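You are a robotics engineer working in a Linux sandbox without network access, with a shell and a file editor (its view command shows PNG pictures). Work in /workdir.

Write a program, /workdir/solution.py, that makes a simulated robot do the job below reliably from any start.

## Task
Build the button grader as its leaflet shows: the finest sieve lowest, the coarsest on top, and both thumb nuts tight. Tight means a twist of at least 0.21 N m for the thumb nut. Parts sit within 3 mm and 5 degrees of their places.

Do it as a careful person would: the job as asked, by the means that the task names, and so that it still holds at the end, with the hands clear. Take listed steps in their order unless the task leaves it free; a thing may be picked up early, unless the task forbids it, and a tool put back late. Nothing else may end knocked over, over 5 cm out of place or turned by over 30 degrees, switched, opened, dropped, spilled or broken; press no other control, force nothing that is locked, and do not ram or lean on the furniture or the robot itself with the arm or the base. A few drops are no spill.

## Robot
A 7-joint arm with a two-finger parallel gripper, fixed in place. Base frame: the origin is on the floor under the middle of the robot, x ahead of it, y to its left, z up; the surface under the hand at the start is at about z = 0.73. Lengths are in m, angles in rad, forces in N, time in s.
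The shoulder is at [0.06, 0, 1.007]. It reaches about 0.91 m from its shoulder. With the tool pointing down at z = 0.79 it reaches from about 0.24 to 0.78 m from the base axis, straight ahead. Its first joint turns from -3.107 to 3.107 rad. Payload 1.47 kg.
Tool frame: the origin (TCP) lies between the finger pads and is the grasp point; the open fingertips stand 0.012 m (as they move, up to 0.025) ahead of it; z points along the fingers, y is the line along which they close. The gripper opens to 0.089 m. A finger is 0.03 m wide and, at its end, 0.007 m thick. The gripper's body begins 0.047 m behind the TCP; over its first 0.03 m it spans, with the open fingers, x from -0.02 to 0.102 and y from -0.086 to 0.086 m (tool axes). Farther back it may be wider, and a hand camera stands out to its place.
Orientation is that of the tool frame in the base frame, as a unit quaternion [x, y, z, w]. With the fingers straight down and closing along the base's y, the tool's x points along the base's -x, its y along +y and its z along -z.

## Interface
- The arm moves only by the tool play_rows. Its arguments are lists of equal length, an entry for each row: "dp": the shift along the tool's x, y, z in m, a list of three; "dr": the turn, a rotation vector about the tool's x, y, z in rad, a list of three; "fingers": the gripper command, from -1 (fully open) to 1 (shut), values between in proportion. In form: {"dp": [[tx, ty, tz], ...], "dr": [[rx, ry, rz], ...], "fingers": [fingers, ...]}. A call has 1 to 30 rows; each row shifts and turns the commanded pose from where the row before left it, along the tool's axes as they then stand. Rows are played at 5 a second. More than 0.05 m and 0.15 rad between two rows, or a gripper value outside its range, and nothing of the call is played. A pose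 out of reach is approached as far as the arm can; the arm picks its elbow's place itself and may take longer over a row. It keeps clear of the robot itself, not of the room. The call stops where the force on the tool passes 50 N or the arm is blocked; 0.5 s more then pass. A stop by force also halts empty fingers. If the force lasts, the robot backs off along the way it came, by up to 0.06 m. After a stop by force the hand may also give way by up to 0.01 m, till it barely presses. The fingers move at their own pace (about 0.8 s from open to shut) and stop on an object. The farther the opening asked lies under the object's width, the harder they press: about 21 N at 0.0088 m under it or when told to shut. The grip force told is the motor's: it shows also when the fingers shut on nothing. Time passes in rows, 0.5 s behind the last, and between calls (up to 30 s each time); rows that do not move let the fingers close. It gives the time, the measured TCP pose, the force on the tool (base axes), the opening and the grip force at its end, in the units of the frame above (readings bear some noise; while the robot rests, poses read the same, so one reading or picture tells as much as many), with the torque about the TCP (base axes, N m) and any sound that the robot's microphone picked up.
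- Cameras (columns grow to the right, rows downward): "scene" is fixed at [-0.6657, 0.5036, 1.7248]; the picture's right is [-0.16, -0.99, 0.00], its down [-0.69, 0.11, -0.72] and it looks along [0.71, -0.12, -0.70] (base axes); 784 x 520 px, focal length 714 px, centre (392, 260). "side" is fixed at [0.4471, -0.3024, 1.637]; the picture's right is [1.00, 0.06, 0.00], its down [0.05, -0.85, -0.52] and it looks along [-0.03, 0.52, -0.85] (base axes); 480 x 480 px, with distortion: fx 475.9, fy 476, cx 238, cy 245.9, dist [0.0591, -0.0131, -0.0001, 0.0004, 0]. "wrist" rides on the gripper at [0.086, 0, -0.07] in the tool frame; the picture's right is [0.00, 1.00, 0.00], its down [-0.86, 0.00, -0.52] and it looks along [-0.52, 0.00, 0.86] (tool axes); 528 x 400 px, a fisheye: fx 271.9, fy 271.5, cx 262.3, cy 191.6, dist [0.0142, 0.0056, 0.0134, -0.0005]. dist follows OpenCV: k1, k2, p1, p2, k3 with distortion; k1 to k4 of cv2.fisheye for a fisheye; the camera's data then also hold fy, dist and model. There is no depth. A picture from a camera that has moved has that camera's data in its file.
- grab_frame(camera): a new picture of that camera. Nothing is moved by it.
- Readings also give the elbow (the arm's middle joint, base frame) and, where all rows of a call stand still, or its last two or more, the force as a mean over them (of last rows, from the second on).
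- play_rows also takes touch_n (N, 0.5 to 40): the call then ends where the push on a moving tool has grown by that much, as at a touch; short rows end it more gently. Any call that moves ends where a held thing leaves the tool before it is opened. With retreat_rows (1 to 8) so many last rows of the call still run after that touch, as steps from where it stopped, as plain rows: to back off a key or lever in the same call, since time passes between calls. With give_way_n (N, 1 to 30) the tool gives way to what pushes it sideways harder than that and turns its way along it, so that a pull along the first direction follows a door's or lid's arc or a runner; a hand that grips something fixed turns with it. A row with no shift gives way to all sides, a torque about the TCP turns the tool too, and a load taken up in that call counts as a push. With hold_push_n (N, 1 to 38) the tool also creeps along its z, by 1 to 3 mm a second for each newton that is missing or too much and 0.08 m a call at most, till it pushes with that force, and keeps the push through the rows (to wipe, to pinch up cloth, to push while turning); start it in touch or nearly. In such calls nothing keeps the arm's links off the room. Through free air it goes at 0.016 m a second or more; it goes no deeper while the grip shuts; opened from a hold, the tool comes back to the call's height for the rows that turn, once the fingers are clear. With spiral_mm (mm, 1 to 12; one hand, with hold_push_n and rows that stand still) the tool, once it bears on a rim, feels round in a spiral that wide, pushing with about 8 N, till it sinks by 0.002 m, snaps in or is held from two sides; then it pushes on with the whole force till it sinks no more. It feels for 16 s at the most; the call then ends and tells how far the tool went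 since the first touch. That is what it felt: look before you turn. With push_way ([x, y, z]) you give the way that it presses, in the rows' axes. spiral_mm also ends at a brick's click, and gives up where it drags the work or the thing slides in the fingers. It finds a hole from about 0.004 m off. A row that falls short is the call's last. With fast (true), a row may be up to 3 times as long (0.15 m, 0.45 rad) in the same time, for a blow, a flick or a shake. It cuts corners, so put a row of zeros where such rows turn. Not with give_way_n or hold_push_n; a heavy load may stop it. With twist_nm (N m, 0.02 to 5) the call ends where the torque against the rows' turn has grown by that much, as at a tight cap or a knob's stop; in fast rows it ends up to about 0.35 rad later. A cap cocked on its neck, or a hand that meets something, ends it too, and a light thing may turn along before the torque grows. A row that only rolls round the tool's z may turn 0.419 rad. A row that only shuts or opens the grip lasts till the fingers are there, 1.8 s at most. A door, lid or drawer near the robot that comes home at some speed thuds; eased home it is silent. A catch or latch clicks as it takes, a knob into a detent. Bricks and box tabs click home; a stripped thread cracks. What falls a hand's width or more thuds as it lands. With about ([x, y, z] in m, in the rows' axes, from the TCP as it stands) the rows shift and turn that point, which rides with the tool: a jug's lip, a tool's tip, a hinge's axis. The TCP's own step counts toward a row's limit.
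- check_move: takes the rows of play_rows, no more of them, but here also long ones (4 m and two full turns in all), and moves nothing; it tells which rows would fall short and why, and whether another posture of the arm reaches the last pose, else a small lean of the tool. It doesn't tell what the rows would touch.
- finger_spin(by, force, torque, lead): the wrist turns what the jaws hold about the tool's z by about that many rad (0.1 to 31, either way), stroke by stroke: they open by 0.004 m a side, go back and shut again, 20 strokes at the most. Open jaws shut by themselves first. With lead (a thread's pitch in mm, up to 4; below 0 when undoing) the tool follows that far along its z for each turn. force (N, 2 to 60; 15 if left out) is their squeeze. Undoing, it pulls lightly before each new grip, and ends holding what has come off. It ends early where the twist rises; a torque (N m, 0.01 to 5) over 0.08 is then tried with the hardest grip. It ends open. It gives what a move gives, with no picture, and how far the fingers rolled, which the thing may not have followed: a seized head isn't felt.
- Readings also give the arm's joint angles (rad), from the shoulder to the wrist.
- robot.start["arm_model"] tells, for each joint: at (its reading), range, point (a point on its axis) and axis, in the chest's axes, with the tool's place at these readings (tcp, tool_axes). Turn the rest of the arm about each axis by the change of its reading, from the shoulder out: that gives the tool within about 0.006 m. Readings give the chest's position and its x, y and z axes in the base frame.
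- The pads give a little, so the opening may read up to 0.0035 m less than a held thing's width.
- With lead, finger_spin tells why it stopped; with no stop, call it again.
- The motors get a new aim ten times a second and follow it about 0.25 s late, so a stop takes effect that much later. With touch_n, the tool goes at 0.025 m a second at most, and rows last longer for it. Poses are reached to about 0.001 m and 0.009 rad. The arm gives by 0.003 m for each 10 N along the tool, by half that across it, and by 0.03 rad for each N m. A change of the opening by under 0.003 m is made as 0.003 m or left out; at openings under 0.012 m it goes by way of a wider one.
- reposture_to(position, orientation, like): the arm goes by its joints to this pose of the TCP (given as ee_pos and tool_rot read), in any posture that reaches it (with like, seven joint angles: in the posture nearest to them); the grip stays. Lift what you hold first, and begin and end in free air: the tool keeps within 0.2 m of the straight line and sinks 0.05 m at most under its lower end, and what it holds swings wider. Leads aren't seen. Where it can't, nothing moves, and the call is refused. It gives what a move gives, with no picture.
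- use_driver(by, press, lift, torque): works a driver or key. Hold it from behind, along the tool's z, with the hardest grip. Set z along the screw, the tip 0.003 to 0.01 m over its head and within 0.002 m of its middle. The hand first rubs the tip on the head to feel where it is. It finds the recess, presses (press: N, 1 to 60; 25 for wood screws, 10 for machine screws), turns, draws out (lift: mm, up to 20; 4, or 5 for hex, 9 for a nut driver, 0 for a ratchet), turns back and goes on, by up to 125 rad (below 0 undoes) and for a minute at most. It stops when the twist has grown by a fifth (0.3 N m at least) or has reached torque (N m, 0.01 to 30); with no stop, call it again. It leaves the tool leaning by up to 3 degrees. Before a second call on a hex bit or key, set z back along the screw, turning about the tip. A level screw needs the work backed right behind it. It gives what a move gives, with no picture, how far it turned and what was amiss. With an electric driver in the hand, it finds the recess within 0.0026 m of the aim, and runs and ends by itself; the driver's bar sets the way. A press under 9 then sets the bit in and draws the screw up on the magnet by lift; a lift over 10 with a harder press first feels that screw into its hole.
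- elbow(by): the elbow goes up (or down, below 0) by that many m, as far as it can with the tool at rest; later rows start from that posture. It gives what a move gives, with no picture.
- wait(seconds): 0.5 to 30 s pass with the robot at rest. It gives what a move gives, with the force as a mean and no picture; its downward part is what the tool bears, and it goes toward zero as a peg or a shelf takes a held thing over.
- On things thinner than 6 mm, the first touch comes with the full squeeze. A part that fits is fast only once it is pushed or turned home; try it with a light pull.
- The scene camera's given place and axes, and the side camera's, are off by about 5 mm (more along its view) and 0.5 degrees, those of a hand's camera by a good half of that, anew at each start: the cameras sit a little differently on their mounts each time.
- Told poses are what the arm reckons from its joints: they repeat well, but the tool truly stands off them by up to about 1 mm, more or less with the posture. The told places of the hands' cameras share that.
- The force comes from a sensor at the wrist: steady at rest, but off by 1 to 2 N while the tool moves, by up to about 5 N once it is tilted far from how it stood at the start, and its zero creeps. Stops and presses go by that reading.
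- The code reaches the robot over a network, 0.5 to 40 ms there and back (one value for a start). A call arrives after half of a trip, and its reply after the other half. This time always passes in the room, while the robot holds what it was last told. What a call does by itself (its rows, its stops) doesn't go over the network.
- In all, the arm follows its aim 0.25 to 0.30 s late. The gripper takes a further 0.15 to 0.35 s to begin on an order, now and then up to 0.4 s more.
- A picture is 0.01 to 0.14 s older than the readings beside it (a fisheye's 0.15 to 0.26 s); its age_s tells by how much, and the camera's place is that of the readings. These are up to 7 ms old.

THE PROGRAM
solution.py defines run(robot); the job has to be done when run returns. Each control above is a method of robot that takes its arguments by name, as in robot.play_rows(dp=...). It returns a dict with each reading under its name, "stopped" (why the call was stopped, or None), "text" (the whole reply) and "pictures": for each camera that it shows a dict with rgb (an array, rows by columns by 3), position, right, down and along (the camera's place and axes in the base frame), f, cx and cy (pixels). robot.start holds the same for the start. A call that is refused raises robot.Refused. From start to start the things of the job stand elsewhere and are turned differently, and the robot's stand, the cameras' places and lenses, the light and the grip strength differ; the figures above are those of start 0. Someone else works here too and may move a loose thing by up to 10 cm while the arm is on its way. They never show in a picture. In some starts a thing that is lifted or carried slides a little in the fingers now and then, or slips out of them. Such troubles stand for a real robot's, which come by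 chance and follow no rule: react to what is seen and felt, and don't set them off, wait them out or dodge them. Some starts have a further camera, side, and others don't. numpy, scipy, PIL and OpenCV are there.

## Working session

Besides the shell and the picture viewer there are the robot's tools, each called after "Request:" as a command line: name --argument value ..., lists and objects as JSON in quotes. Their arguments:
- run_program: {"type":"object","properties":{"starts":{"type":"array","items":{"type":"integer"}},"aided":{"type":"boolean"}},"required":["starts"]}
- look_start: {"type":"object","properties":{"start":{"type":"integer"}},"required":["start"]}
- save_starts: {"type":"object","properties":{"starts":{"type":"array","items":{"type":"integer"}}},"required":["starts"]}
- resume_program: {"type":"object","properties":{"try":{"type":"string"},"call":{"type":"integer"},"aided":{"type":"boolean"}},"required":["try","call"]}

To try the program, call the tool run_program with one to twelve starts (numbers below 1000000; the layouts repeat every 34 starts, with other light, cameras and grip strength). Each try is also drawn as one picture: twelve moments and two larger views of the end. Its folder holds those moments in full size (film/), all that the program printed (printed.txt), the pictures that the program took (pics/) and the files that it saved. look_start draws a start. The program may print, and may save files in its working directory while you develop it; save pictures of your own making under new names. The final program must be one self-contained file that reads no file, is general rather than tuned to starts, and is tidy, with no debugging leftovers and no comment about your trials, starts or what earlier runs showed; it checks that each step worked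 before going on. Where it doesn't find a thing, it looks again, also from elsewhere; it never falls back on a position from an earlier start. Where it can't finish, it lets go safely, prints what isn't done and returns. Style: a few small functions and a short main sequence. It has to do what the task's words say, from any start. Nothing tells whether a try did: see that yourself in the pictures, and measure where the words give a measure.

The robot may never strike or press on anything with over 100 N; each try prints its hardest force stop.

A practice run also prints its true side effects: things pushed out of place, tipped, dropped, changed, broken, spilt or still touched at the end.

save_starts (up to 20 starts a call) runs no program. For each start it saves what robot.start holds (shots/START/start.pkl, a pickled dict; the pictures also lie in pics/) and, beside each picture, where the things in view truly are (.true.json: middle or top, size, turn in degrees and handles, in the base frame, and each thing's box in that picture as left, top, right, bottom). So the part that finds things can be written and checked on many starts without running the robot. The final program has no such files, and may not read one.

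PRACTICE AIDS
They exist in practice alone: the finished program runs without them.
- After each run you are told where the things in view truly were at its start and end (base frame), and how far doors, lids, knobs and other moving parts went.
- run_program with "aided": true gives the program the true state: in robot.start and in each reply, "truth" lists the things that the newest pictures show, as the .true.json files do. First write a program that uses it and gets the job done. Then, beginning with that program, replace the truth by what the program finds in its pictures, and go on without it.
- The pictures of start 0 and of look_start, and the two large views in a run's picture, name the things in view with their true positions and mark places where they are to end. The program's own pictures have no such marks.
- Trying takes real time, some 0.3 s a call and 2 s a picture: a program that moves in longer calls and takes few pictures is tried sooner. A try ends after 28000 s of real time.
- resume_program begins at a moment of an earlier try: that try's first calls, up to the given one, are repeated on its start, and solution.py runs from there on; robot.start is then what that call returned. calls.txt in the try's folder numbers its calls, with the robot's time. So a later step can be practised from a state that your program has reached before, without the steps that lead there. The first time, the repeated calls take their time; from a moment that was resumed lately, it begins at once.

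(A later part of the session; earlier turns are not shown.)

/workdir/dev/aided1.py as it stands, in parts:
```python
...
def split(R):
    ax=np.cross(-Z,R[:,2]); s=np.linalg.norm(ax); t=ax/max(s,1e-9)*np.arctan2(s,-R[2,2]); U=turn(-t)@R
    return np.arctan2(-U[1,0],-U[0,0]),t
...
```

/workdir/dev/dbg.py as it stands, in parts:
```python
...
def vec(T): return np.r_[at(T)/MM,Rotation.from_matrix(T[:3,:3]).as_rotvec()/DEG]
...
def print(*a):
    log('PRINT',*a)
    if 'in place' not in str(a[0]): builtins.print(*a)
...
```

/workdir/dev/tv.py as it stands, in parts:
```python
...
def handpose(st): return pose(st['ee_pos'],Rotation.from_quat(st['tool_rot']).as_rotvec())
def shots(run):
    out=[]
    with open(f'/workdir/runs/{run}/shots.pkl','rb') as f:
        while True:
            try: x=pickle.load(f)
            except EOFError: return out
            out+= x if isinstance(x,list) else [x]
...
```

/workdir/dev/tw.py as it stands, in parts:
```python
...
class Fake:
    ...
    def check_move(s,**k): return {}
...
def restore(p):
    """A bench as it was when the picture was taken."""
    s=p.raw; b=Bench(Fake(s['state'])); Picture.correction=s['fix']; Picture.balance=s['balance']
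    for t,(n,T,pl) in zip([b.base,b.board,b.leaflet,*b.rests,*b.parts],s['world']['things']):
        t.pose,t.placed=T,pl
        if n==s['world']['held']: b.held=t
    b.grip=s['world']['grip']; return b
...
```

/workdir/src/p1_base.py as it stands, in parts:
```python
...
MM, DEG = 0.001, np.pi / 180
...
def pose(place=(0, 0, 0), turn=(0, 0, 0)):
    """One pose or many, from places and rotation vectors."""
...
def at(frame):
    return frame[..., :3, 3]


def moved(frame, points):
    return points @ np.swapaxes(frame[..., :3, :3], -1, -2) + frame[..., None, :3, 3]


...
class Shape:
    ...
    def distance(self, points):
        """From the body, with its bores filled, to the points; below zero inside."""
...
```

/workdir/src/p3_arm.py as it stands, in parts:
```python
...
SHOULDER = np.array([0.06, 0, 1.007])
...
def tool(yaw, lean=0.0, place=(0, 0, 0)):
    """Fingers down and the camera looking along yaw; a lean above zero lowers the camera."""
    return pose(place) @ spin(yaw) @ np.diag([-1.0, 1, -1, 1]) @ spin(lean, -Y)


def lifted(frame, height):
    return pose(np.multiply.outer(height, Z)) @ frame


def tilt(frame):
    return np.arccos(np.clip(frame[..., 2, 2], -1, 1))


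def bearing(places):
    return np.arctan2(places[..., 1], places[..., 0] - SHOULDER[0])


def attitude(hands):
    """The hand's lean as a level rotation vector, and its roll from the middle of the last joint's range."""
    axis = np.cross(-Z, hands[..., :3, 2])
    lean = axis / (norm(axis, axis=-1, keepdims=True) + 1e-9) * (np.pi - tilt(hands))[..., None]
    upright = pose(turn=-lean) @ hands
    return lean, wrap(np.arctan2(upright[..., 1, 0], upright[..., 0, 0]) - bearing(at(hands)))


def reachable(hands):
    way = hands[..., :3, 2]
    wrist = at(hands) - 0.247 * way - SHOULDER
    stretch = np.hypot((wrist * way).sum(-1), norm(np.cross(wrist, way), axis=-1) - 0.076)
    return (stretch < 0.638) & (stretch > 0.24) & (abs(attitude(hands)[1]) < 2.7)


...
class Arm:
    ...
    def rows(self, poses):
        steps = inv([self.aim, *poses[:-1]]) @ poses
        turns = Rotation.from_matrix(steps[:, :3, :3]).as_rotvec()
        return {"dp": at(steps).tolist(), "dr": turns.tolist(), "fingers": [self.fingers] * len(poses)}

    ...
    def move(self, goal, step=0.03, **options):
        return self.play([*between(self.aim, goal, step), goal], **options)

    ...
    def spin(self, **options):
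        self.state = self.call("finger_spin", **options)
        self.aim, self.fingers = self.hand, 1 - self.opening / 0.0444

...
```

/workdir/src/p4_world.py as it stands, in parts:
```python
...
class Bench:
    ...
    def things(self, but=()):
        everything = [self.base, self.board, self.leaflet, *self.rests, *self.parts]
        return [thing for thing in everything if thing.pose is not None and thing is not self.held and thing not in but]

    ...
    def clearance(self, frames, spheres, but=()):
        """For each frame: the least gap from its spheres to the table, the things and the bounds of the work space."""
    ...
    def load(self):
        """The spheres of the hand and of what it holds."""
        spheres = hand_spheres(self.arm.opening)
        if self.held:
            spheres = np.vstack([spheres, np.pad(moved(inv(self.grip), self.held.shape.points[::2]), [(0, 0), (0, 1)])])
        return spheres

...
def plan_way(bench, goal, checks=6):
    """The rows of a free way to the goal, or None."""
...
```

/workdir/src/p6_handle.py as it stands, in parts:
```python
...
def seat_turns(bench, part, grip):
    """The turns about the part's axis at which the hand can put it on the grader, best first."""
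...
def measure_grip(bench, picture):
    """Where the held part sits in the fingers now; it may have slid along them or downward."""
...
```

```bash
cd /workdir/dev; grep -n "TROUBLE\|PRINT\|short" ../runs/016_start26/log.txt | cut -c1-200 | grep -v "in place" | head -50; grep -h "fing" ../runs/016_start2/log.txt | cut -c1-260
```

```text
55:[c58 p16 cpu23]   short row 10, 11, 12, 13, 14, 15, 16, 17, 18, 19, 20, 21, 22, 23, 24, 25, 26, 27, 28, 29, 30 (row 10: the arm would meet the robot's body; short by 0.004 m 
56:[c59 p16 cpu23]   short row 1, 2, 3, 4, 5, 6, 7, 8, 9, 10, 11, 12, 13, 14, 15, 16, 17, 18, 19, 20, 21, 22, 23, 24, 25, 26, 27, 28, 29, 30 (row 1: the arm would meet the robot
57:[c60 p16 cpu23]   short row 18, 19, 20, 21, 22, 23, 24, 25, 26, 27, 28, 29, 30 (row 18: the arm would meet the robot's body; short by 0.0 m and 0.175 rad; another posture of 
58:[c61 p16 cpu23]   short row 11, 12, 13, 14, 15, 16, 17, 18, 19, 20, 21, 22, 23, 24, 25, 26, 27, 28, 29, 30 (row 11: the arm would meet the robot's body; short by 0.002 m and 
59:[c62 p16 cpu23]   short row 9, 10, 11, 12, 13, 14, 15, 16, 17, 18, 19, 20, 21, 22, 23, 24, 25, 26, 27, 28, 29, 30 (row 9: the arm would meet the robot's body; short by 0.002 
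60:[c63 p16 cpu23]   short row 3, 4, 5, 6, 7, 8, 9, 10, 11, 12, 13, 14, 15, 16, 17, 18, 19, 20, 21, 22, 23, 24, 25, 26, 27, 28, 29, 30 (row 3: the arm would meet the robot's bod
61:[c64 p16 cpu23]   short row 8, 9, 10, 11, 12, 13, 14, 15, 16, 17, 18, 19, 20, 21, 22, 23, 24, 25, 26, 27, 28, 29, 30 (row 8: the arm would meet the robot's body; short by 0.0
62:[c65 p16 cpu23]   short row 13, 14, 15, 16, 17, 18, 19, 20, 21, 22, 23, 24, 25, 26, 27, 28, 29, 30 (row 13: the arm would meet the robot's body; short by 0.0 m and 0.052 rad;
63:[c66 p16 cpu23]   short row 9, 10, 11, 12, 13, 14, 15, 16, 17, 18, 19, 20, 21, 22, 23, 24, 25, 26, 27, 28, 29, 30 (row 9: the arm would meet the robot's body; short by 0.002 
64:[c67 p16 cpu23]   short row 8, 9, 10, 11, 12, 13, 14, 15, 16, 17, 18, 19, 20, 21, 22, 23, 24, 25, 26, 27, 28, 29, 30 (row 8: the arm would meet the robot's body; short by 0.0
65:[c68 p16 cpu23]   short row 3, 4, 5, 6, 7, 8, 9, 10, 11, 12, 13, 14, 15, 16, 17, 18, 19, 20, 21, 22, 23, 24, 25, 26, 27, 28, 29, 30 (row 3: the arm would meet the robot's bod
66:[c69 p16 cpu23]   short row 12, 13, 14, 15, 16, 17, 18, 19, 20, 21, 22, 23, 24, 25, 26, 27, 28, 29, 30 (row 12: the arm would meet the robot's body; short by 0.0 m and 0.297 
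67:[c70 p16 cpu23]   short row 10, 11, 12, 13, 14, 15, 16 (row 10: the arm would meet the robot's body; short by 0.002 m and 0.122 rad; another posture of the arm reaches the la
68:[c71 p16 cpu23]   short row 28, 29, 30 (row 28: the arm would meet the robot's body; short by 0.022 m and 0.0 rad; another posture of the arm reaches the last pose)
69:[c72 p16 cpu23]   short row 14, 15, 16, 17, 18, 19, 20 (row 14: the arm would meet the robot's body; short by 0.003 m and 0.122 rad; another posture of the arm reaches the la
70:[c73 p16 cpu23]   short row 9, 10, 11, 12, 13, 14, 15, 16, 17, 18, 19, 20, 21, 22, 23, 24, 25, 26, 27, 28, 29, 30 (row 9: the arm would meet the robot's body; short by 0.002 
71:[c74 p16 cpu23]   short row 27, 28, 29, 30 (row 27: the arm would meet the robot's body; short by 0.024 m and 0.0 rad; another posture of the arm reaches the last pose)
72:[c75 p16 cpu23]   short row 12, 13, 14, 15, 16, 17, 18, 19, 20, 21, 22, 23, 24, 25, 26, 27, 28, 29, 30 (row 12: the arm would meet the robot's body; short by 0.003 m and 0.17
73:[c76 p16 cpu23]   short row 10, 11, 12, 13, 14, 15, 16, 17, 18, 19, 20, 21, 22, 23, 24, 25, 26, 27, 28, 29, 30 (row 10: the arm would meet the robot's body; short by 0.002 m 
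74:[c77 p16 cpu23]   short row 2, 3, 4, 5, 6, 7, 8, 9, 10, 11, 12, 13, 14, 15, 16, 17, 18, 19, 20, 21, 22, 23, 24, 25, 26, 27, 28, 29, 30 (row 2: the arm would meet the robot's 
75:[c78 p16 cpu23]   short row 14, 15, 16, 17, 18, 19, 20, 21, 22, 23, 24, 25, 26, 27, 28, 29, 30 (row 14: the arm would meet the robot's body; short by 0.0 m and 0.07 rad; anot
76:[c79 p16 cpu23]   short row 11, 12, 13, 14, 15, 16, 17, 18, 19, 20, 21, 22, 23, 24, 25, 26, 27, 28, 29, 30 (row 11: the arm would meet the robot's body; short by 0.002 m and 
77:[c80 p16 cpu23]   short row 9, 10, 11, 12, 13, 14, 15, 16, 17, 18, 19, 20, 21, 22, 23, 24, 25, 26, 27, 28, 29, 30 (row 9: the arm would meet the robot's body; short by 0.001 
78:[c81 p16 cpu23]   short row 3, 4, 5, 6, 7, 8, 9, 10, 11, 12, 13, 14, 15, 16, 17, 18, 19, 20, 21, 22, 23, 24, 25, 26, 27, 28, 29, 30 (row 3: the arm would meet the robot's bod
79:[c82 p16 cpu23]   short row 12, 13, 14, 15, 16, 17, 18, 19, 20, 21, 22, 23, 24, 25, 26, 27, 28, 29, 30 (row 12: the arm would meet the robot's body; short by 0.001 m and 0.07
80:[c83 p16 cpu23]   short row 11, 12, 13, 14, 15, 16, 17, 18, 19, 20, 21, 22, 23, 24, 25, 26, 27, 28, 29, 30 (row 11: the arm would meet the robot's body; short by 0.0 m and 0.
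81:[c84 p16 cpu23]   short row 17, 18, 19, 20, 21, 22, 23, 24, 25, 26, 27, 28, 29, 30 (row 17: the arm would meet the robot's body; short by 0.0 m and 0.052 rad; another posture
82:[c85 p16 cpu23]   short row 15, 16, 17, 18, 19, 20, 21, 22, 23, 24, 25, 26, 27, 28, 29, 30 (row 15: the arm would meet the robot's body; short by 0.001 m and 0.087 rad; anoth
83:[c86 p16 cpu23]   short row 11, 12, 13, 14, 15, 16, 17, 18, 19, 20, 21, 22, 23, 24, 25, 26, 27, 28, 29, 30 (row 11: the arm would meet the robot's body; short by 0.003 m and 
84:[c87 p16 cpu23]   short row 4, 5, 6, 7, 8, 9, 10, 11, 12, 13, 14, 15, 16, 17, 18, 19, 20, 21, 22, 23, 24, 25, 26, 27, 28, 29, 30 (row 4: the arm would meet the robot's body; 
85:[c88 p16 cpu23]   short row 7, 8, 9, 10, 11, 12, 13, 14, 15, 16, 17, 18, 19, 20, 21, 22, 23, 24, 25, 26, 27, 28, 29, 30 (row 7: the arm would meet the robot's body; short by 
86:[c89 p16 cpu23]   short row 15, 16, 17, 18, 19, 20, 21, 22, 23, 24, 25, 26, 27, 28, 29, 30 (row 15: the arm would meet the robot's body; short by 0.0 m and 0.122 rad; another
87:[c90 p16 cpu23]   short row 7, 8, 9, 10, 11, 12, 13, 14, 15, 16, 17, 18, 19, 20, 21, 22, 23, 24, 25, 26, 27, 28, 29, 30 (row 7: the arm would meet the robot's body; short by 
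88:[c91 p16 cpu23]   short row 7, 8, 9, 10, 11, 12, 13, 14, 15, 16, 17, 18, 19, 20, 21, 22, 23, 24, 25, 26, 27, 28, 29, 30 (row 7: the arm would meet the robot's body; short by 
89:[c92 p16 cpu23]   short row 12, 13, 14, 15, 16, 17, 18, 19, 20, 21, 22, 23, 24, 25, 26, 27, 28, 29, 30 (row 12: the arm would meet the robot's body; short by 0.0 m and 0.122 
90:[c93 p16 cpu23]   short row 9, 10, 11, 12, 13, 14, 15, 16, 17, 18, 19, 20, 21, 22, 23, 24, 25, 26, 27, 28, 29, 30 (row 9: the arm would meet the robot's body; short by 0.003 
91:[c94 p16 cpu23]   short row 12, 13, 14, 15, 16, 17, 18, 19, 20, 21, 22, 23, 24, 25, 26, 27, 28, 29, 30 (row 12: the arm would meet the robot's body; short by 0.003 m and 0.12
92:[c95 p16 cpu23]   short row 18, 19, 20, 21, 22, 23, 24, 25, 26, 27, 28, 29, 30 (row 18: the arm would meet the robot's body; short by 0.0 m and 0.07 rad; another posture of t
93:[c96 p16 cpu24]   short row 13, 14, 15, 16, 17, 18, 19, 20, 21, 22, 23, 24, 25, 26, 27, 28, 29, 30 (row 13: the arm would meet the robot's body; short by 0.0 m and 0.14 rad; 
94:[c97 p16 cpu24]   short row 13, 14, 15, 16, 17, 18, 19, 20, 21, 22, 23, 24, 25, 26, 27, 28, 29, 30 (row 13: the arm would meet the robot's body; short by 0.003 m and 0.14 rad
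95:[c98 p16 cpu24]   short row 10, 11, 12, 13, 14, 15, 16, 17, 18, 19, 20, 21, 22, 23, 24, 25, 26, 27, 28, 29, 30 (row 10: the arm would meet the robot's body; short by 0.002 m 
96:[c99 p16 cpu24]   short row 13, 14, 15, 16, 17, 18, 19, 20, 21, 22, 23, 24, 25, 26, 27, 28, 29, 30 (row 13: the arm would meet the robot's body; short by 0.0 m and 0.297 rad;
97:[c100 p16 cpu24]   short row 9, 10, 11, 12, 13, 14, 15, 16, 17, 18, 19, 20, 21, 22, 23, 24, 25, 26, 27, 28, 29, 30 (row 9: the arm would meet the robot's body; short by 0.005 
98:[c101 p16 cpu24]   short row 28, 29, 30 (row 28: the arm would meet the robot's body; short by 0.034 m and 0.0 rad; another posture of the arm reaches the last pose)
99:[c102 p16 cpu24]   short row 11, 12, 13, 14, 15, 16, 17, 18, 19, 20, 21, 22, 23, 24, 25, 26, 27, 28, 29, 30 (row 11: the arm would meet the robot's body; short by 0.002 m and 
100:[c103 p16 cpu24]   short row 8, 9, 10, 11, 12, 13, 14, 15, 16, 17, 18, 19, 20, 21, 22, 23, 24, 25, 26, 27, 28, 29, 30 (row 8: the arm would meet the robot's body; short by 0.0
101:[c104 p16 cpu24]   short row 26, 27, 28, 29, 30 (row 26: the arm would meet the robot's body; short by 0.013 m and 0.0 rad; another posture of the arm reaches the last pose)
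102:[c105 p16 cpu24]   short row 10, 11, 12, 13, 14, 15, 16, 17, 18, 19, 20, 21, 22, 23, 24, 25, 26, 27, 28, 29, 30 (row 10: the arm would meet the robot's body; short by 0.001 m 
103:[c106 p16 cpu24]   short row 7, 8, 9, 10, 11, 12, 13, 14, 15, 16, 17, 18, 19, 20, 21, 22, 23, 24, 25, 26, 27, 28, 29, 30 (row 7: the arm would meet the robot's body; short by 
104:[c107 p16 cpu24]   short row 11, 12, 13, 14, 15, 16, 17, 18, 19, 20, 21, 22, 23, 24, 25, 26, 27, 28, 29, 30 (row 11: the arm would meet the robot's body; short by 0.0 m and 0.
[c408 p101 cpu71]    fing  stop: None pos [546.9 371.9 973.6] F [ 0.3 -0.3  0. ] Mz -0.020 w 44.5 t 674.8 
[c409 p101 cpu71]    fing  stop: None pos [547.1 372.2 970.2] F [ 0.4 -0.2 -0.1] Mz -0.010 w 44.5 t 736.6 
[c410 p101 cpu71]    fing  stop: the twist at the wrist rose to the torque asked for pos [547.  372.  969.9] F [ 0.3 -0.1  0. ] Mz 0.000 w 44.5 t 770.9 
[c446 p108 cpu76]    fing  stop: None pos [442.6 477.  973.1] F [ 0.3 -0.4 -0.1] Mz -0.010 w 44.5 t 885.5 
[c447 p108 cpu76]    fing  stop: None pos [442.9 477.1 968.9] F [ 0.4 -0.2 -0.3] Mz 0.000 w 44.5 t 946.8 
[c448 p108 cpu76]    fing  stop: the twist at the wrist rose to the torque asked for pos [442.5 475.8 969. ] F [ 0.3 -0.1 -0.1] Mz -0.010 w 44.5 t 981.4 
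```

```bash
cd /workdir/dev; cat > r5.py <<'E'
from tw import *
P=load('016_start19'); p=P[23]; b=restore(p); b.arm.fingers=1; pan=b.held
measure_grip(b,p)
turns=seat_turns(b,pan,b.grip); print(turns/DEG)
sp=b.load()
for t in turns[:6]:
    goal=b.base.pose@pose([0,-.125,pan.entry+.014])@pan.seat@spin(t)@b.grip
    print(t/DEG,at(goal),reachable(goal),attitude(goal)[1],b.clearance(goal[None],sp)/MM, plan_way(b,goal) is not None)
    pts=moved(goal,sp[:,:3])
    print('   ',[(th.name,round(float((th.shape.distance(moved(inv(th.pose),pts))-sp[:,3]).min()/MM),1)) for th in b.things() if (th.shape.distance(moved(inv(th.pose),pts))-sp[:,3]).min()<.02])
for th in b.things(): print(th.name,vec(th.pose))
E
python r5.py; sed -n 44,54p ../runs/016_start26/log.txt | cut -c1-200; grep -n "TROUBLE\|PRINT" ../runs/016_start26/log.txt | cut -c1-200 | grep -v "in place"; grep -c short ../runs/016*/log.txt; grep -h short ../runs/016*/log.txt | sed 's/.*(row [0-9]*: //; s/; short.*//' | sort | uniq -c
```

```text
[ 90. 270.]
90.0 [0.33 0.05 0.81] False 1.387361936426478 [9.78] False
    [('clamp bar', 9.8)]
270.0 [0.42 0.05 0.81] True -1.709136789081176 [9.78] True
    [('clamp bar', 9.8)]
base [500.24  49.65 739.    -0.    -0.   -90.02]
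board [449.95  49.85 730.    -0.    -0.   -90.08]
leaflet [641.06 -49.04 729.26 -23.07  22.35 -86.05]
rest [345.37  95.13 757.9   -0.3   -0.3  -89.8 ]
rest [345.68   5.14 758.51  -0.3   -0.3  -89.8 ]
blue sieve [338.27 255.8  752.53   0.45   1.94  -0.51]
green sieve [ 553.57 -156.41  754.12    0.13    0.49   -0.05]
yellow sieve [525.53 368.48 754.6    1.1   -0.2    0.37]
orange sieve [ 338.2  -138.92  755.      0.75   -0.33    0.01]
red sieve [526.59 233.98 753.08  -3.25  -1.13   0.01]
cover [388.64 419.11 753.75  -1.67   0.16  -0.03]
clamp bar [345.47  49.32 759.05  -0.2   -0.2  -90.07]
right collar [ 404.31 -392.58  750.      0.      0.      0.  ]
left collar [ 411.86 -352.6   750.      0.      0.      0.  ]
right thumb nut [ 314.39 -332.45  750.      0.      0.      0.  ]
left thumb nut [ 319.5  -262.46  750.      0.      0.      0.  ]
[c47 p14 cpu22]      q measure_grip white 0.64
[c47 p14 cpu22] measure_grip catch pan at [494.5 284.8 787.7] tilt 0.3 yaw -15.5 | err [ 0.5 -0.2 -0.3] ttilt 0 tyaw -4.0 part-in-hand [ -1.3 -47.9  28.4] lean 0.5 w 5.5
[c47 p14 cpu22]      q find_grader None 0.58
[c47 p14 cpu22] find_grader at [494.7 283.1 739. ] tilt 0.0 yaw -45.0 | err [  -0.3    0.1 -107. ] ttilt 0 tyaw -45.0
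[c50 p14 cpu22]    play 3 stop: row 6: TOUCH pos [462.  249.  797.1] F [-0.1 -0.1  1. ] Mz 0.000 w 5.5 t 92.8 
[c50 p14 cpu22] lower 
[c54 p15 cpu23]      q find_grader None 0.58
[c54 p15 cpu23] find_grader at [495.3 282.7 739. ] tilt 0.0 yaw -45.0 | err [   0.3   -0.3 -107. ] ttilt 0 tyaw -45.0
[c54 p15 cpu23]      q confirm white 0.59
[c54 p15 cpu23] confirm catch pan True off [-0.4  0.3  0.3  0.2 -0.  30.1] at [495.2 283.2 769.3] tilt 0.2 yaw -14.9 | err [0.2 0.2 0.3] ttilt 0 tyaw -3.0
[c54 p15 cpu23] PRINT catch pan: in place
127:[c129 p16 cpu24] examine TROUBLE no free way
128:[c129 p16 cpu24] PRINT blue sieve: no free way; looking again
147:[c147 p16 cpu24] PRINT blue sieve: no free way
221:[c222 p17 cpu25] examine TROUBLE no free way
222:[c222 p17 cpu25] PRINT blue sieve: no free way; looking again
283:[c302 p38 cpu39] close_on TROUBLE it has moved
284:[c302 p38 cpu39] PRINT green sieve: it has moved
287:[c310 p40 cpu40] examine TROUBLE it isn't where it was seen
288:[c310 p40 cpu40] PRINT green sieve: it isn't where it was seen; looking again
289:[c318 p42 cpu40] PRINT green sieve: the arm fell short
292:[c325 p44 cpu42] examine TROUBLE it isn't where it was seen
293:[c325 p44 cpu42] PRINT green sieve: it isn't where it was seen; looking again
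418:[c454 p60 cpu55] examine TROUBLE no free way
419:[c454 p60 cpu55] PRINT yellow sieve: no free way; looking again
650:[c801 p142 cpu96] lower TROUBLE it doesn't go onto its seat
651:[c801 p142 cpu96] PRINT left collar: it doesn't go onto its seat
../runs/016_start19/log.txt:0
../runs/016_start2/log.txt:0
../runs/016_start24/log.txt:0
../runs/016_start26/log.txt:237
      1 [c318 p42 cpu40] PRINT green sieve: the arm fell short
      7 joint 1 at its end (1 is at the
      6 joint 1 at its end (1 is at the sh
      1 joint 1 at its end (1 is at the shoul
      2 joint 1 at its end (1 is at the shoulder
     53 joint 1 at its end (1 is at the shoulder)
      3 joint 1 at its end (1 is at the shoulder); 
      1 joint 1 at its end (1 is at the shoulder); sho
      1 the arm would meet the robot
      3 the arm would meet the robot's 
     10 the arm would meet the robot's bod
    148 the arm would meet the robot's body
      1 the arm would meet the robot's body; 
```

```bash
cd /workdir/dev; cat > r6.py <<'E'
from tw import *
S=shots(sys.argv[1]); a,b=int(sys.argv[2]),int(sys.argv[3])
print([k for k in S[0]['state']])
for i,s in enumerate(S[a:b]):
    st=s['state']; h=handpose(st)
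    print(i+a,s['tag'],at(h),'bear %.2f'%bearing(at(h)),'lean %.0f'%(180-tilt(h)/DEG),np.array(st['joint angles']),np.array(st['elbow']))
E
python r6.py 016_start26 8 64
```

```text
['stopped', 'text', 'time_s', 'ee_pos', 'tool_rot', 'ft_force', 'moment', 'width', 'grasp_force', 'joint angles', 'elbow', "joints allow a turn about the tool's z of", 'chest position', 'chest axes']
8 look [ 0.74 -0.01  0.88] bear -0.01 lean 1 [ 0.37  1.03 -0.83  0.97  0.7   1.39  0.5 ] [0.33 0.06 1.13]
9 look [0.71 0.01 0.88] bear 0.02 lean 7 [ 0.34  0.69 -0.42  1.38  0.21  1.04 -2.4 ] [0.28 0.06 1.2 ]
10 close_on [0.77 0.02 0.83] bear 0.02 lean 0 [ 0.29  1.16 -0.69  0.78  0.64  1.36  0.32] [0.34 0.05 1.09]
11 pick [0.77 0.01 0.81] bear 0.02 lean 0 [ 0.31  1.18 -0.73  0.8   0.68  1.33  0.29] [0.34 0.05 1.08]
12 put_on [0.37 0.16 0.81] bear 0.47 lean 0 [ 2.33  0.35 -1.79  2.63  0.57  0.67  0.84] [0.04 0.1  1.29]
13 put_on [0.46 0.25 0.82] bear 0.56 lean 0 [ 1.59  0.48 -1.07  2.19  0.61  0.8   0.92] [0.1  0.16 1.26]
14 confirm [0.46 0.25 0.85] bear 0.55 lean 1 [ 1.66  0.39 -1.16  2.18  0.5   0.86  0.98] [0.1  0.14 1.27]
15 look [0.27 0.26 0.88] bear 0.88 lean 11 [ 2.9   0.72 -2.15  2.67  0.92  1.06  1.4 ] [-0.1   0.08  1.25]
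16 look [0.29 0.26 0.88] bear 0.84 lean 9 [ 2.89  0.62 -2.13  2.64  0.82  0.95  1.67] [-0.07  0.08  1.26]
17 overview [0.27 0.43 1.03] bear 1.12 lean 23 [ 2.5  -0.67 -1.06  2.2  -0.95  1.12  1.03] [ 0.22 -0.06  1.25]
18 overview [0.46 0.23 1.03] bear 0.52 lean 23 [ 2.01 -1.11 -1.07  2.24 -1.1   1.27  0.49] [ 0.21 -0.21  1.16]
19 overview [0.65 0.05 1.03] bear 0.08 lean 23 [ 2.06 -1.21 -1.29  1.66 -1.13  1.39 -0.11] [ 0.23 -0.21  1.13]
20 look [0.21 0.26 0.87] bear 1.06 lean 6 [ 2.32 -1.   -1.12  2.66 -0.96  1.34 -0.45] [ 0.25 -0.14  1.19]
21 look [0.27 0.25 0.88] bear 0.88 lean 8 [ 1.63 -0.59 -0.85  2.72 -0.43  0.81  2.36] [ 0.11 -0.13  1.27]
22 look [0.3  0.39 0.88] bear 1.02 lean 9 [ 2.87 -0.41 -1.82  2.15 -0.32  0.98  1.28] [0.2  0.01 1.27]
23 look [0.31 0.27 0.89] bear 0.83 lean 13 [ 2.07 -0.45 -1.28  2.4  -0.27  1.01  1.22] [ 0.16 -0.08  1.28]
24 look [0.21 0.34 0.88] bear 1.16 lean 8 [ 2.61 -0.5  -1.37  2.36 -0.55  1.12  0.26] [ 0.2  -0.02  1.27]
25 look [0.25 0.2  0.89] bear 0.80 lean 0 [ 2.06 -1.32 -1.08  2.7  -1.02  1.55 -1.28] [ 0.23 -0.22  1.1 ]
26 close_on [0.24 0.27 0.83] bear 0.97 lean 0 [ 2.31 -1.04 -1.35  2.64 -1.11  1.21 -0.59] [ 0.26 -0.15  1.17]
27 pick [0.24 0.27 0.82] bear 0.97 lean 0 [ 2.33 -1.03 -1.4   2.65 -1.15  1.18 -0.57] [ 0.27 -0.14  1.17]
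28 put_on [0.37 0.16 0.83] bear 0.47 lean 0 [ 1.93 -1.12 -1.4   2.54 -1.17  1.29 -1.04] [ 0.2  -0.23  1.14]
29 put_on [0.46 0.25 0.83] bear 0.55 lean 1 [ 2.41 -1.09 -1.61  2.11 -1.16  1.29 -1.04] [ 0.29 -0.14  1.14]
30 confirm [0.46 0.25 0.87] bear 0.55 lean 1 [ 2.39 -1.04 -1.53  2.08 -1.07  1.35 -1.1 ] [ 0.28 -0.13  1.16]
31 look [0.58 0.14 0.88] bear 0.25 lean 9 [ 2.29 -1.05 -1.61  1.9  -1.24  1.39 -1.47] [ 0.27 -0.16  1.15]
32 look [0.59 0.1  0.89] bear 0.19 lean 18 [ 2.39 -0.85 -1.96  1.59 -0.5   1.36  1.22] [ 0.26 -0.12  1.19]
33 look [0.66 0.26 0.88] bear 0.41 lean 10 [ 3.06 -1.34 -1.61  0.81 -1.24  1.81  0.86] [0.35 0.03 1.07]
34 look [0.68 0.14 0.88] bear 0.23 lean 11 [ 2.76 -1.33 -1.59  1.   -1.2   1.8   0.9 ] [ 0.34 -0.06  1.08]
35 look [0.67 0.25 0.87] bear 0.39 lean 5 [ 2.85 -1.36 -1.54  1.23 -1.48  1.67 -1.59] [ 0.35 -0.03  1.07]
36 look [0.56 0.17 0.88] bear 0.32 lean 8 [ 2.25 -1.33 -1.45  1.91 -1.27  1.45  2.9 ] [ 0.28 -0.19  1.08]
37 close_on [0.66 0.21 0.83] bear 0.34 lean 0 [ 2.72 -1.39 -1.6   1.32 -1.38  1.58  1.45] [ 0.34 -0.07  1.06]
38 look [0.59 0.09 0.88] bear 0.18 lean 9 [ 2.26 -1.39 -1.44  1.7  -1.22  1.67  1.56] [ 0.28 -0.19  1.07]
39 look [0.56 0.12 0.87] bear 0.24 lean 9 [ 2.28 -1.43 -1.36  1.95 -1.49  1.78 -1.09] [ 0.29 -0.19  1.06]
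40 overview [0.66 0.03 1.03] bear 0.04 lean 24 [ 2.13 -1.47 -1.09  1.64 -1.39  1.63 -0.05] [ 0.25 -0.22  1.06]
41 overview [0.46 0.25 1.03] bear 0.56 lean 24 [ 2.24 -1.38 -1.01  2.21 -1.31  1.56  0.65] [ 0.27 -0.19  1.09]
42 look [0.6  0.11 0.89] bear 0.20 lean 15 [ 2.32 -1.32 -1.51  1.56 -1.06  1.62  1.64] [ 0.29 -0.17  1.08]
43 look [0.59 0.15 0.88] bear 0.27 lean 9 [ 2.36 -1.39 -1.41  1.85 -1.52  1.69 -1.53] [ 0.3  -0.17  1.07]
44 overview [0.68 0.03 1.03] bear 0.05 lean 23 [ 2.17 -1.37 -1.18  1.53 -1.31  1.55 -0.13] [ 0.26 -0.2   1.09]
45 overview [0.46 0.26 1.03] bear 0.58 lean 23 [ 2.22 -1.26 -1.06  2.19 -1.25  1.44  0.61] [ 0.26 -0.19  1.12]
46 overview [0.24 0.45 1.03] bear 1.19 lean 23 [ 2.78 -0.89 -1.11  2.16 -1.15  1.35  1.21] [ 0.28 -0.03  1.21]
47 look [0.56 0.03 0.89] bear 0.06 lean 19 [ 2.08 -1.31 -1.48  1.68 -0.97  1.67  1.47] [ 0.24 -0.22  1.09]
48 look [0.55 0.06 0.88] bear 0.11 lean 9 [ 2.05 -1.46 -1.32  2.09 -1.52  1.75 -1.46] [ 0.24 -0.23  1.05]
49 look [0.7  0.11 0.88] bear 0.16 lean 12 [ 2.72 -1.35 -1.54  1.15 -1.54  1.81 -0.96] [ 0.34 -0.07  1.07]
50 look [0.56 0.12 0.87] bear 0.24 lean 11 [ 2.4  -1.38 -1.41  1.76 -1.38  1.89 -0.16] [ 0.31 -0.15  1.07]
51 look [0.65 0.01 0.87] bear 0.02 lean 8 [ 2.4  -1.37 -1.48  1.34 -1.35  1.84  0.31] [ 0.31 -0.16  1.07]
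52 look [0.53 0.09 0.88] bear 0.18 lean 8 [ 1.97 -1.37 -1.4   2.1  -1.24  1.49  2.7 ] [ 0.22 -0.24  1.08]
53 close_on [0.65 0.12 0.83] bear 0.21 lean 0 [ 2.44 -1.4  -1.57  1.55 -1.39  1.58  1.65] [ 0.32 -0.14  1.06]
54 pick [0.65 0.12 0.81] bear 0.21 lean 0 [ 2.44 -1.41 -1.58  1.57 -1.41  1.56  1.65] [ 0.31 -0.15  1.05]
55 put_on [0.44 0.23 0.85] bear 0.54 lean 0 [ 2.33 -1.34 -1.42  2.19 -1.3   1.55  2.18] [ 0.29 -0.17  1.08]
56 put_on [0.53 0.32 0.85] bear 0.59 lean 1 [ 2.72 -1.32 -1.55  1.7  -1.32  1.55  2.08] [ 0.34 -0.07  1.08]
57 lower [0.53 0.32 0.84] bear 0.59 lean 0 [ 2.73 -1.33 -1.57  1.71 -1.33  1.53  2.08] [ 0.34 -0.07  1.08]
58 confirm [0.53 0.32 0.89] bear 0.59 lean 1 [ 2.72 -1.25 -1.51  1.68 -1.25  1.58  2.05] [ 0.34 -0.06  1.1 ]
59 look [0.24 0.46 0.89] bear 1.21 lean 17 [ 2.92 -1.28 -1.44  2.09 -1.11  1.28  2.62] [ 0.34 -0.01  1.1 ]
60 overview [0.26 0.43 1.04] bear 1.15 lean 23 [ 2.84 -1.1  -1.05  2.16 -1.28  1.55  1.22] [ 0.31 -0.03  1.16]
61 overview [0.48 0.25 1.03] bear 0.53 lean 23 [ 2.3  -1.45 -1.    2.14 -1.38  1.63  0.58] [ 0.28 -0.19  1.07]
62 overview [0.69 0.03 1.03] bear 0.04 lean 23 [ 2.24 -1.48 -1.07  1.49 -1.45  1.67 -0.14] [ 0.28 -0.2   1.06]
63 look [0.22 0.48 0.88] bear 1.26 lean 8 [ 1.89  0.33 -0.63  1.95  0.07  1.   -1.13] [0.05 0.14 1.27]
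```

```bash
cd /workdir/dev; cat > r7.py <<'E'
from tw import *
for run in sys.argv[1:]:
    S=shots(run); print(run,' '.join('%.0f'%(10*s['state']['joint angles'][2]) for s in S))
    print('   elbow z min',min(s['state']['elbow'][2] for s in S))
E
python r7.py 016_start2 016_start24 016_start19 016_start26 015_start26 015_start14 012_start1; python r6.py 016_start26 0 9; grep -n -i "elbow" /workdir/runs/016_start26/calls.txt | head -3
```

```text
016_start2 3 -3 -5 -7 -11 -8 -6 -4 -8 -4 -6 -6 -10 -8 -8 -9 -12 -10 -10 -9 -8 -8 -8 -12 -10 -10 -8 -9 -11 -11 -14 -12 -12 -4 1 -1 -1 -2 1 -1 -0 -1 -2 -2 -3 -3 -2 -2 1 1 1 2 -2 -1 -1 1 4 1 1 -0 0 0 4 1 3 3 2 1 1 2 4 4 4 4 4 4 1 -1 3 3 3 6 6 6 6 1 3 3 3 5 5 5 5 1 5 3 3 3 4 4 4 4 2 -1 1 1 1 4 4
   elbow z min 1.066
016_start24 2 7 4 1 -0 2 4 6 1 4 -1 -1 1 1 1 3 4 3 3 1 3 1 2 2 3 3 2 2 2 1 -4 -2 -2 -0 -5 -4 -4 -4 -4 -4 -2 3 2 1 -0 5 2 2 1 1 1 -0 -1 -0 -0 1 1 1 1 5 2 3 0 -1 3 3 3 3 3 6 4 5 5 4 4 4 4 5 7 6 7 6 6 3 0 5 3 3 8 4 5 5 5 7 7 6 3 1 5 4 4 8 8 3 1 5 3 3 9 12 12 1 5 3 3 3 5 5 5 5 5 5 5 2 2 -2 -1 -1 -1 -1 1 4 1 2 1 0 0 1 5
   elbow z min 1.0889
016_start19 -4 -3 -2 -3 -2 -10 -3 1 -8 -5 -6 -4 -8 -5 2 7 -4 -5 -2 -2 -3 0 -3 -3 -4 -1 -2 -2 -4 -1 -3 -3 -5 -1 -4 -4 -5 -2 -4 -4 -0 -4 -1 -1 -1 -3 -1 -1 -0 -3 -1 -1 -2 1 -2 -2 -3 0 -2 -2
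   elbow z min 1.1979
016_start26 3 -2 -3 -6 -8 -7 -3 2 -8 -4 -7 -7 -18 -11 -12 -21 -21 -11 -11 -13 -11 -9 -18 -13 -14 -11 -13 -14 -14 -16 -15 -16 -20 -16 -16 -15 -15 -16 -14 -14 -11 -10 -15 -14 -12 -11 -11 -15 -13 -15 -14 -15 -14 -16 -16 -14 -15 -16 -15 -14 -11 -10 -11 -6 -11 -7 -9 -6 -4 -5 -5 -8 -9 -9 -11 -9 -8 -7 -4 -7 -5 -5 -3 -4 -3 -2 -1 -1 -1 0 3 0 1 -2 -2 0 0 -2 -2 -2 5 4 4 3 0 1 1 0 -3 1 1 1 1 1 1 -2 -4 0 -1 -1 1 1 1 -3 -2 1 -1 -1 2 2 2 2 2 2 2 2 2 2 2 2 2 2 5 6 5 6 6 6 6 2 -3 -1 -3 -3 -8 -2 -3 -5 -6 -5 -7 -2 -3 -2 -1 3 1 -4 -2 -2 -3 0 4
   elbow z min 1.052
015_start26 3 0 -2 -3 -6 -7 -6 -3 2 -7 -5 -7 -7 -18 -10 -11 -7 -9 -19 -12 -11 -4 -18 -18 -10 -6 -13 -9 -6 -6 -10 -17 -8 -6 -10 -10 -9 -8 -8 -10 -13 -10 -10 -9 -15 -11 -11 -16 -13 -13 -4 -1 -2 -1 -4 -0 -2 -2 -5 -3 -8 -5 -5 -1 -1 -1 -4 -2 -1 -1 1 1 -2 1 -0 0 -2 -5 -3 -3 -3 -2 -4 -1 -2 -2 -4 -8 -6 -6 -5 -5 -5 -3 -0 -3 -3 -5 -5 -5 0 2 1 1 -3 -3 -3 -3 -8 -3 -3 -3 -2 -4 -7 -2 -3 -3 -2 -3 -1 -0 1 2 -3 -7 -3 -2 -1 1 -3 1 6 3 3 3 0 4 8 7 5 6 8 2 -1 2 1 2 4 -1 -7 -4 -3 -2 2 -2 -6 2 1 -0
   elbow z min 1.0819
015_start14 -1 -4 -5 -8 -10 -10 -5 -0 -7 -4 -6 -6 -10 -9 -10 -6 -13 -8 -9 -9 -7 -4 -5 -6 -6 -6 -5 -1 -2 -2 -1 -1 2 1 1 2 2 -1 -1 -1 -3 0 -1 0 -3 -5 -3 -3 -2 -3 -3 0 3 1 2 -1 3 1 1 -1 -1 -1 -3 -2 -2 -2 2 2 2 4 7 4 5 2 2 4 4 2 3 3 8 8 7 7 4 5 5 3 7 11 12 13 12 7 7 10 9 9 12 12 6 6 10 21 21 18 19 19 13 22 20 18 19 18 13 14 20 17 19 19 12 24 23 19 19 19 13 19 19 15 19 19 12 19 19 14 18 18 12 20 19 14 19 20 12 12 8 7 9 12 12 19 19 13 19 19 21 20 18 13
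   elbow z min 1.0967
012_start1 -3 -4 -5 -7 -10 -8 -6 -4 -8 -6 -7 -7 -13 -10 -10 -11 -14 -12 -11 -13 -9 -10 -9 -5 -7 -7 -9 -8 -8 -7 -2 -3 -2 -4 -4 -4 -6 -8 -6 -6 -5 -5 -5 -5 -1 -2 -2 -3 -3 -3 1 -1 -0 -0 -2 -3 -3 -1 -1 -0 -1 -1 -1 -0 3 3 3 2 5 1 2 -0 -3 2 0 2 1 2 2 2 -1 1 1 1 1 1 3 4 5 7 8 0 5 4 8 9 9 4 7 5 5 4 6 6 5 8 6 5 3 4 4 4 7 2 4 5 5 8 8 6 10 8 6 2 3 2 3 6 3 3 -2 -0 0 0 2 4
   elbow z min 1.084
['stopped', 'text', 'time_s', 'ee_pos', 'tool_rot', 'ft_force', 'moment', 'width', 'grasp_force', 'joint angles', 'elbow', "joints allow a turn about the tool's z of", 'chest position', 'chest axes']
0 find_base [0.2  0.38 1.1 ] bear 1.23 lean 25 [ 0.87 -0.6   0.3   2.33  0.17  0.96 -0.01] [-0.03 -0.09  1.28]
1 calibrate [0.48 0.31 1.02] bear 0.64 lean 10 [ 0.78  0.16 -0.24  1.69  0.22  1.34 -1.83] [0.14 0.06 1.29]
2 calibrate [0.51 0.35 1.02] bear 0.66 lean 0 [ 0.94  0.34 -0.34  1.48  0.12  1.34 -0.86] [0.16 0.11 1.27]
3 calibrate [0.57 0.26 1.02] bear 0.48 lean 0 [ 0.97  0.38 -0.62  1.48  0.22  1.35  0.64] [0.17 0.11 1.26]
4 calibrate [0.51 0.25 1.02] bear 0.50 lean 10 [ 1.28  0.22 -0.79  1.68 -0.02  1.33  1.68] [0.12 0.08 1.28]
5 overview [0.67 0.03 1.03] bear 0.05 lean 20 [ 0.52  0.34 -0.67  1.56  0.53  1.13 -1.08] [0.2  0.04 1.27]
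6 overview [0.46 0.24 1.04] bear 0.54 lean 20 [ 0.89 -0.3  -0.35  2.25 -0.02  0.84 -0.24] [ 0.05 -0.04  1.3 ]
7 overview [0.26 0.44 1.03] bear 1.14 lean 20 [ 1.01 -0.23  0.16  2.19 -0.12  0.85  0.46] [ 0.04 -0.01  1.3 ]
8 look [ 0.74 -0.01  0.88] bear -0.01 lean 1 [ 0.37  1.03 -0.83  0.97  0.7   1.39  0.5 ] [0.33 0.06 1.13]
```

```bash
cd /workdir/dev; cat > /workdir/solution.py <<'E'
import numpy as np
def run(robot):
    def show(t,s): print(t,s['time_s'],np.round(s['joint angles'],2),np.round(s['elbow'],3),s['ee_pos'],s['tool_rot'],s.get('stopped'))
    s=robot.start; show('start',s)
    for k in range(2):
        s=robot.elbow(by=0.3); show('elbow',s)
    print(s['text'][:300])
    q=np.array(s['joint angles']); b=np.arctan2(s['ee_pos'][1],s['ee_pos'][0]-.06)
    try:
        s=robot.reposture_to(position=s['ee_pos'],orientation=s['tool_rot'],like=[b,0.2,0,2,0,1,0]); show('rep',s)
    except robot.Refused as e: print(e)
E
sed -n 40,60p /workdir/runs/016_start26/calls.txt | cut -c1-120
```

```text
40 80.8 s play_rows
41 80.8 s grab_frame
42 81.1 s check_move
43 84.8 s play_rows
44 84.9 s grab_frame
45 85.7 s check_move
46 88.0 s play_rows
47 88.0 s grab_frame
48 90.0 s play_rows
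49 91.0 s play_rows
50 92.8 s play_rows
51 94.3 s play_rows
52 95.4 s play_rows
53 96.8 s play_rows
54 96.8 s grab_frame
55 97.6 s check_move
56 99.9 s play_rows
57 100.0 s grab_frame
58 100.0 s check_move
59 100.0 s check_move
60 100.1 s check_move
```

Request:
resume_program --try "016_start26" --call 41

```text
start 26: the program ran to its end; ended at 85 s after 3 calls; force stops 0; side effects: grader pan is still touched; picture: runs/017_start26/film.png
truly, at the start (base frame, m): catch pan middle [0.791, 0.059, 0.753], turned 16.0 degrees; blue sieve middle [0.276, 0.301, 0.753], turned -44.0 degrees; green sieve middle [0.643, 0.17, 0.753], turned -45.0 degrees; yellow sieve middle [0.286, 0.527, 0.753], turned -45.0 degrees; orange sieve middle [0.498, 0.035, 0.753], turned -79.0 degrees; red sieve middle [0.382, 0.431, 0.753], turned -45.0 degrees; sieve cover middle [0.154, 0.453, 0.753], turned -143.0 degrees; clamp bar middle [0.385, 0.173, 0.758], turned -45.0 degrees; spacer collar middle [0.759, -0.073, 0.738], turned -16.0 degrees; spacer collar middle [0.672, -0.17, 0.738], turned -161.0 degrees; thumb nut middle [0.639, -0.037, 0.749], turned -89.0 degrees; thumb nut middle [0.735, -0.13, 0.74], turned 60.0 degrees; grader base middle [0.495, 0.283, 0.846], turned -45.0 degrees; grader board middle [0.46, 0.247, 0.74], turned -45.0 degrees
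truly, at the end (base frame, m): catch pan middle [0.79, 0.056, 0.792], turned 15.0 degrees; blue sieve middle [0.276, 0.301, 0.753], turned -44.0 degrees; green sieve middle [0.643, 0.17, 0.753], turned -45.0 degrees; yellow sieve middle [0.286, 0.527, 0.753], turned -45.0 degrees; orange sieve middle [0.498, 0.035, 0.753], turned -79.0 degrees; red sieve middle [0.382, 0.431, 0.753], turned -45.0 degrees; sieve cover middle [0.154, 0.453, 0.753], turned -143.0 degrees; clamp bar middle [0.385, 0.173, 0.758], turned -45.0 degrees; spacer collar middle [0.759, -0.073, 0.738], turned -16.0 degrees; spacer collar middle [0.672, -0.17, 0.738], turned -161.0 degrees; thumb nut middle [0.639, -0.037, 0.749], turned -89.0 degrees; thumb nut middle [0.735, -0.13, 0.74], turned 60.0 degrees; grader base middle [0.495, 0.283, 0.846], turned -45.0 degrees; grader board middle [0.46, 0.247, 0.74], turned -45.0 degrees
start 80.8 [ 0.31  1.18 -0.73  0.8   0.68  1.34  0.3 ] [0.343 0.053 1.082] [0.7681, 0.0146, 0.8149] [0.969, -0.248, 0.001, 0.0] None
elbow 82.2 [ 0.31  1.18 -0.73  0.8   0.68  1.34  0.3 ] [0.343 0.053 1.082] [0.768, 0.0147, 0.8146] [0.969, -0.248, 0.001, 0.0] None
elbow 83.7 [ 0.31  1.18 -0.73  0.8   0.68  1.34  0.3 ] [0.343 0.053 1.082] [0.768, 0.0147, 0.8146] [0.969, -0.248, 0.001, 0.0] None
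time_s: 83.7
ee_pos: [0.768, 0.0147, 0.8146]
tool_rot: [0.969, -0.248, 0.001, 0.0]
ft_force: [0.1, -0.2, -0.6]
moment: [0.02, 0.03, -0.01]
width: 0.0055
grasp_force: 26.8
joint angles: [0.307, 1.182, -0.728, 0.799, 0.684, 1.335, 0.295]
elbow: [0.3431, 0.0531, 1.082]
out of reach, approached as far a
rep 85.2 [ 0.02  1.07 -0.    0.84  0.    1.23  0.52] [0.342 0.006 1.101] [0.7679, 0.0148, 0.8151] [0.969, -0.249, 0.001, 0.001] None
```

Request:
resume_program --try "016_start26" --call 57

```text
start 26: the program ran to its end; ended at 102 s after 3 calls; force stops 0; side effects: none; picture: runs/018_start26/film.png
truly, at the start (base frame, m): catch pan middle [0.791, 0.059, 0.753], turned 16.0 degrees; blue sieve middle [0.276, 0.301, 0.753], turned -44.0 degrees; green sieve middle [0.643, 0.17, 0.753], turned -45.0 degrees; yellow sieve middle [0.286, 0.527, 0.753], turned -45.0 degrees; orange sieve middle [0.498, 0.035, 0.753], turned -79.0 degrees; red sieve middle [0.382, 0.431, 0.753], turned -45.0 degrees; sieve cover middle [0.154, 0.453, 0.753], turned -143.0 degrees; clamp bar middle [0.385, 0.173, 0.758], turned -45.0 degrees; spacer collar middle [0.759, -0.073, 0.738], turned -16.0 degrees; spacer collar middle [0.672, -0.17, 0.738], turned -161.0 degrees; thumb nut middle [0.639, -0.037, 0.749], turned -89.0 degrees; thumb nut middle [0.735, -0.13, 0.74], turned 60.0 degrees; grader base middle [0.495, 0.283, 0.846], turned -45.0 degrees; grader board middle [0.46, 0.247, 0.74], turned -45.0 degrees
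truly, at the end (base frame, m): catch pan middle [0.495, 0.282, 0.769], turned -1.0 degrees; blue sieve middle [0.276, 0.301, 0.753], turned -44.0 degrees; green sieve middle [0.643, 0.17, 0.753], turned -45.0 degrees; yellow sieve middle [0.286, 0.527, 0.753], turned -45.0 degrees; orange sieve middle [0.498, 0.035, 0.753], turned -79.0 degrees; red sieve middle [0.382, 0.431, 0.753], turned -45.0 degrees; sieve cover middle [0.154, 0.453, 0.753], turned -143.0 degrees; clamp bar middle [0.385, 0.173, 0.758], turned -45.0 degrees; spacer collar middle [0.759, -0.073, 0.738], turned -16.0 degrees; spacer collar middle [0.672, -0.17, 0.738], turned -161.0 degrees; thumb nut middle [0.639, -0.037, 0.749], turned -89.0 degrees; thumb nut middle [0.735, -0.13, 0.74], turned 60.0 degrees; grader board middle [0.46, 0.247, 0.74], turned -45.0 degrees; grader base middle [0.495, 0.283, 0.846], turned -45.0 degrees
start 99.9 [ 2.91  0.7  -2.16  2.67  0.91  1.05  1.41] [-0.091  0.08   1.251] [0.2731, 0.2578, 0.8788] [0.793, -0.601, -0.082, -0.057] None
elbow 100.9 [ 3.05  0.59 -2.27  2.68  0.8   0.96  1.49] [-0.07   0.052  1.27 ] [0.2736, 0.2581, 0.8791] [0.794, -0.6, -0.083, -0.057] None
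elbow 101.7 [ 3.05  0.59 -2.27  2.68  0.8   0.96  1.49] [-0.07   0.053  1.269] [0.2736, 0.2581, 0.8791] [0.794, -0.6, -0.083, -0.057] None
time_s: 101.7
ee_pos: [0.2736, 0.2581, 0.8791]
tool_rot: [0.794, -0.6, -0.083, -0.057]
ft_force: [-0.2, 0.3, 0.0]
moment: [-0.05, -0.02, -0.01]
width: 0.0187
grasp_force: 0.0
joint angles: [3.047, 0.59, -2.271, 2.679, 0.798, 0.958, 1.491]
elbow: [-0.0701, 0.053, 1.2691]
out of reach, approached as f
it found no way there; nothing moved
```

```bash
cd /workdir/dev; cat > x1.py <<'E'
def run(robot):
    arm=Arm(robot); print([np.round(j['range'],2).tolist() for j in robot.start['arm_model']['joints']] if 'joints' in robot.start['arm_model'] else robot.start['arm_model'])
    for b in (0,45,80):
        for roll in (0,90,-90,150):
            out=[]
            for z,lean in ((0.78,0),(0.83,0),(0.9,0),(1.0,0),(0.88,20),(0.88,-20)):
                P=lambda r:tool(b*DEG+np.pi+roll*DEG,lean*DEG,SHOULDER*[1,1,0]+spin(b*DEG)[:3,0]*r+Z*z)
                h=P(0.42); hi=lifted(h,1.08-z)
                if not out:
                    arm.move(lifted(arm.aim,1.1-arm.aim[2,3])); arm.move(hi)
                    arm.state=robot.reposture_to(position=arm.state['ee_pos'],orientation=arm.state['tool_rot'],like=[b*DEG,0.2,0,2,0,1,0]); arm.aim=arm.hand
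                rs=np.arange(0.41,0.125,-0.01)
                r=robot.check_move(**arm.rows(np.array([h]+[P(r) for r in rs]))).get('would fall short')
                if r:
                    k=int(r.split()[1].strip(','))-2; w=P(rs[k]); way=w[:3,2]; wr=at(w)-0.247*way-SHOULDER
                    out.append('%.2f(%.2f %s)'%(rs[k],np.hypot(wr@way,norm(np.cross(wr,way))-.076),r.split(': ')[1].split(';')[0].split('(')[0][-12:]))
                else: out.append('-')
            print(b,roll,*out)
E
cat ../src/p1_base.py ../src/p2_vision.py ../src/p3_arm.py x1.py > ../solution.py
```

```text
(no output)
```

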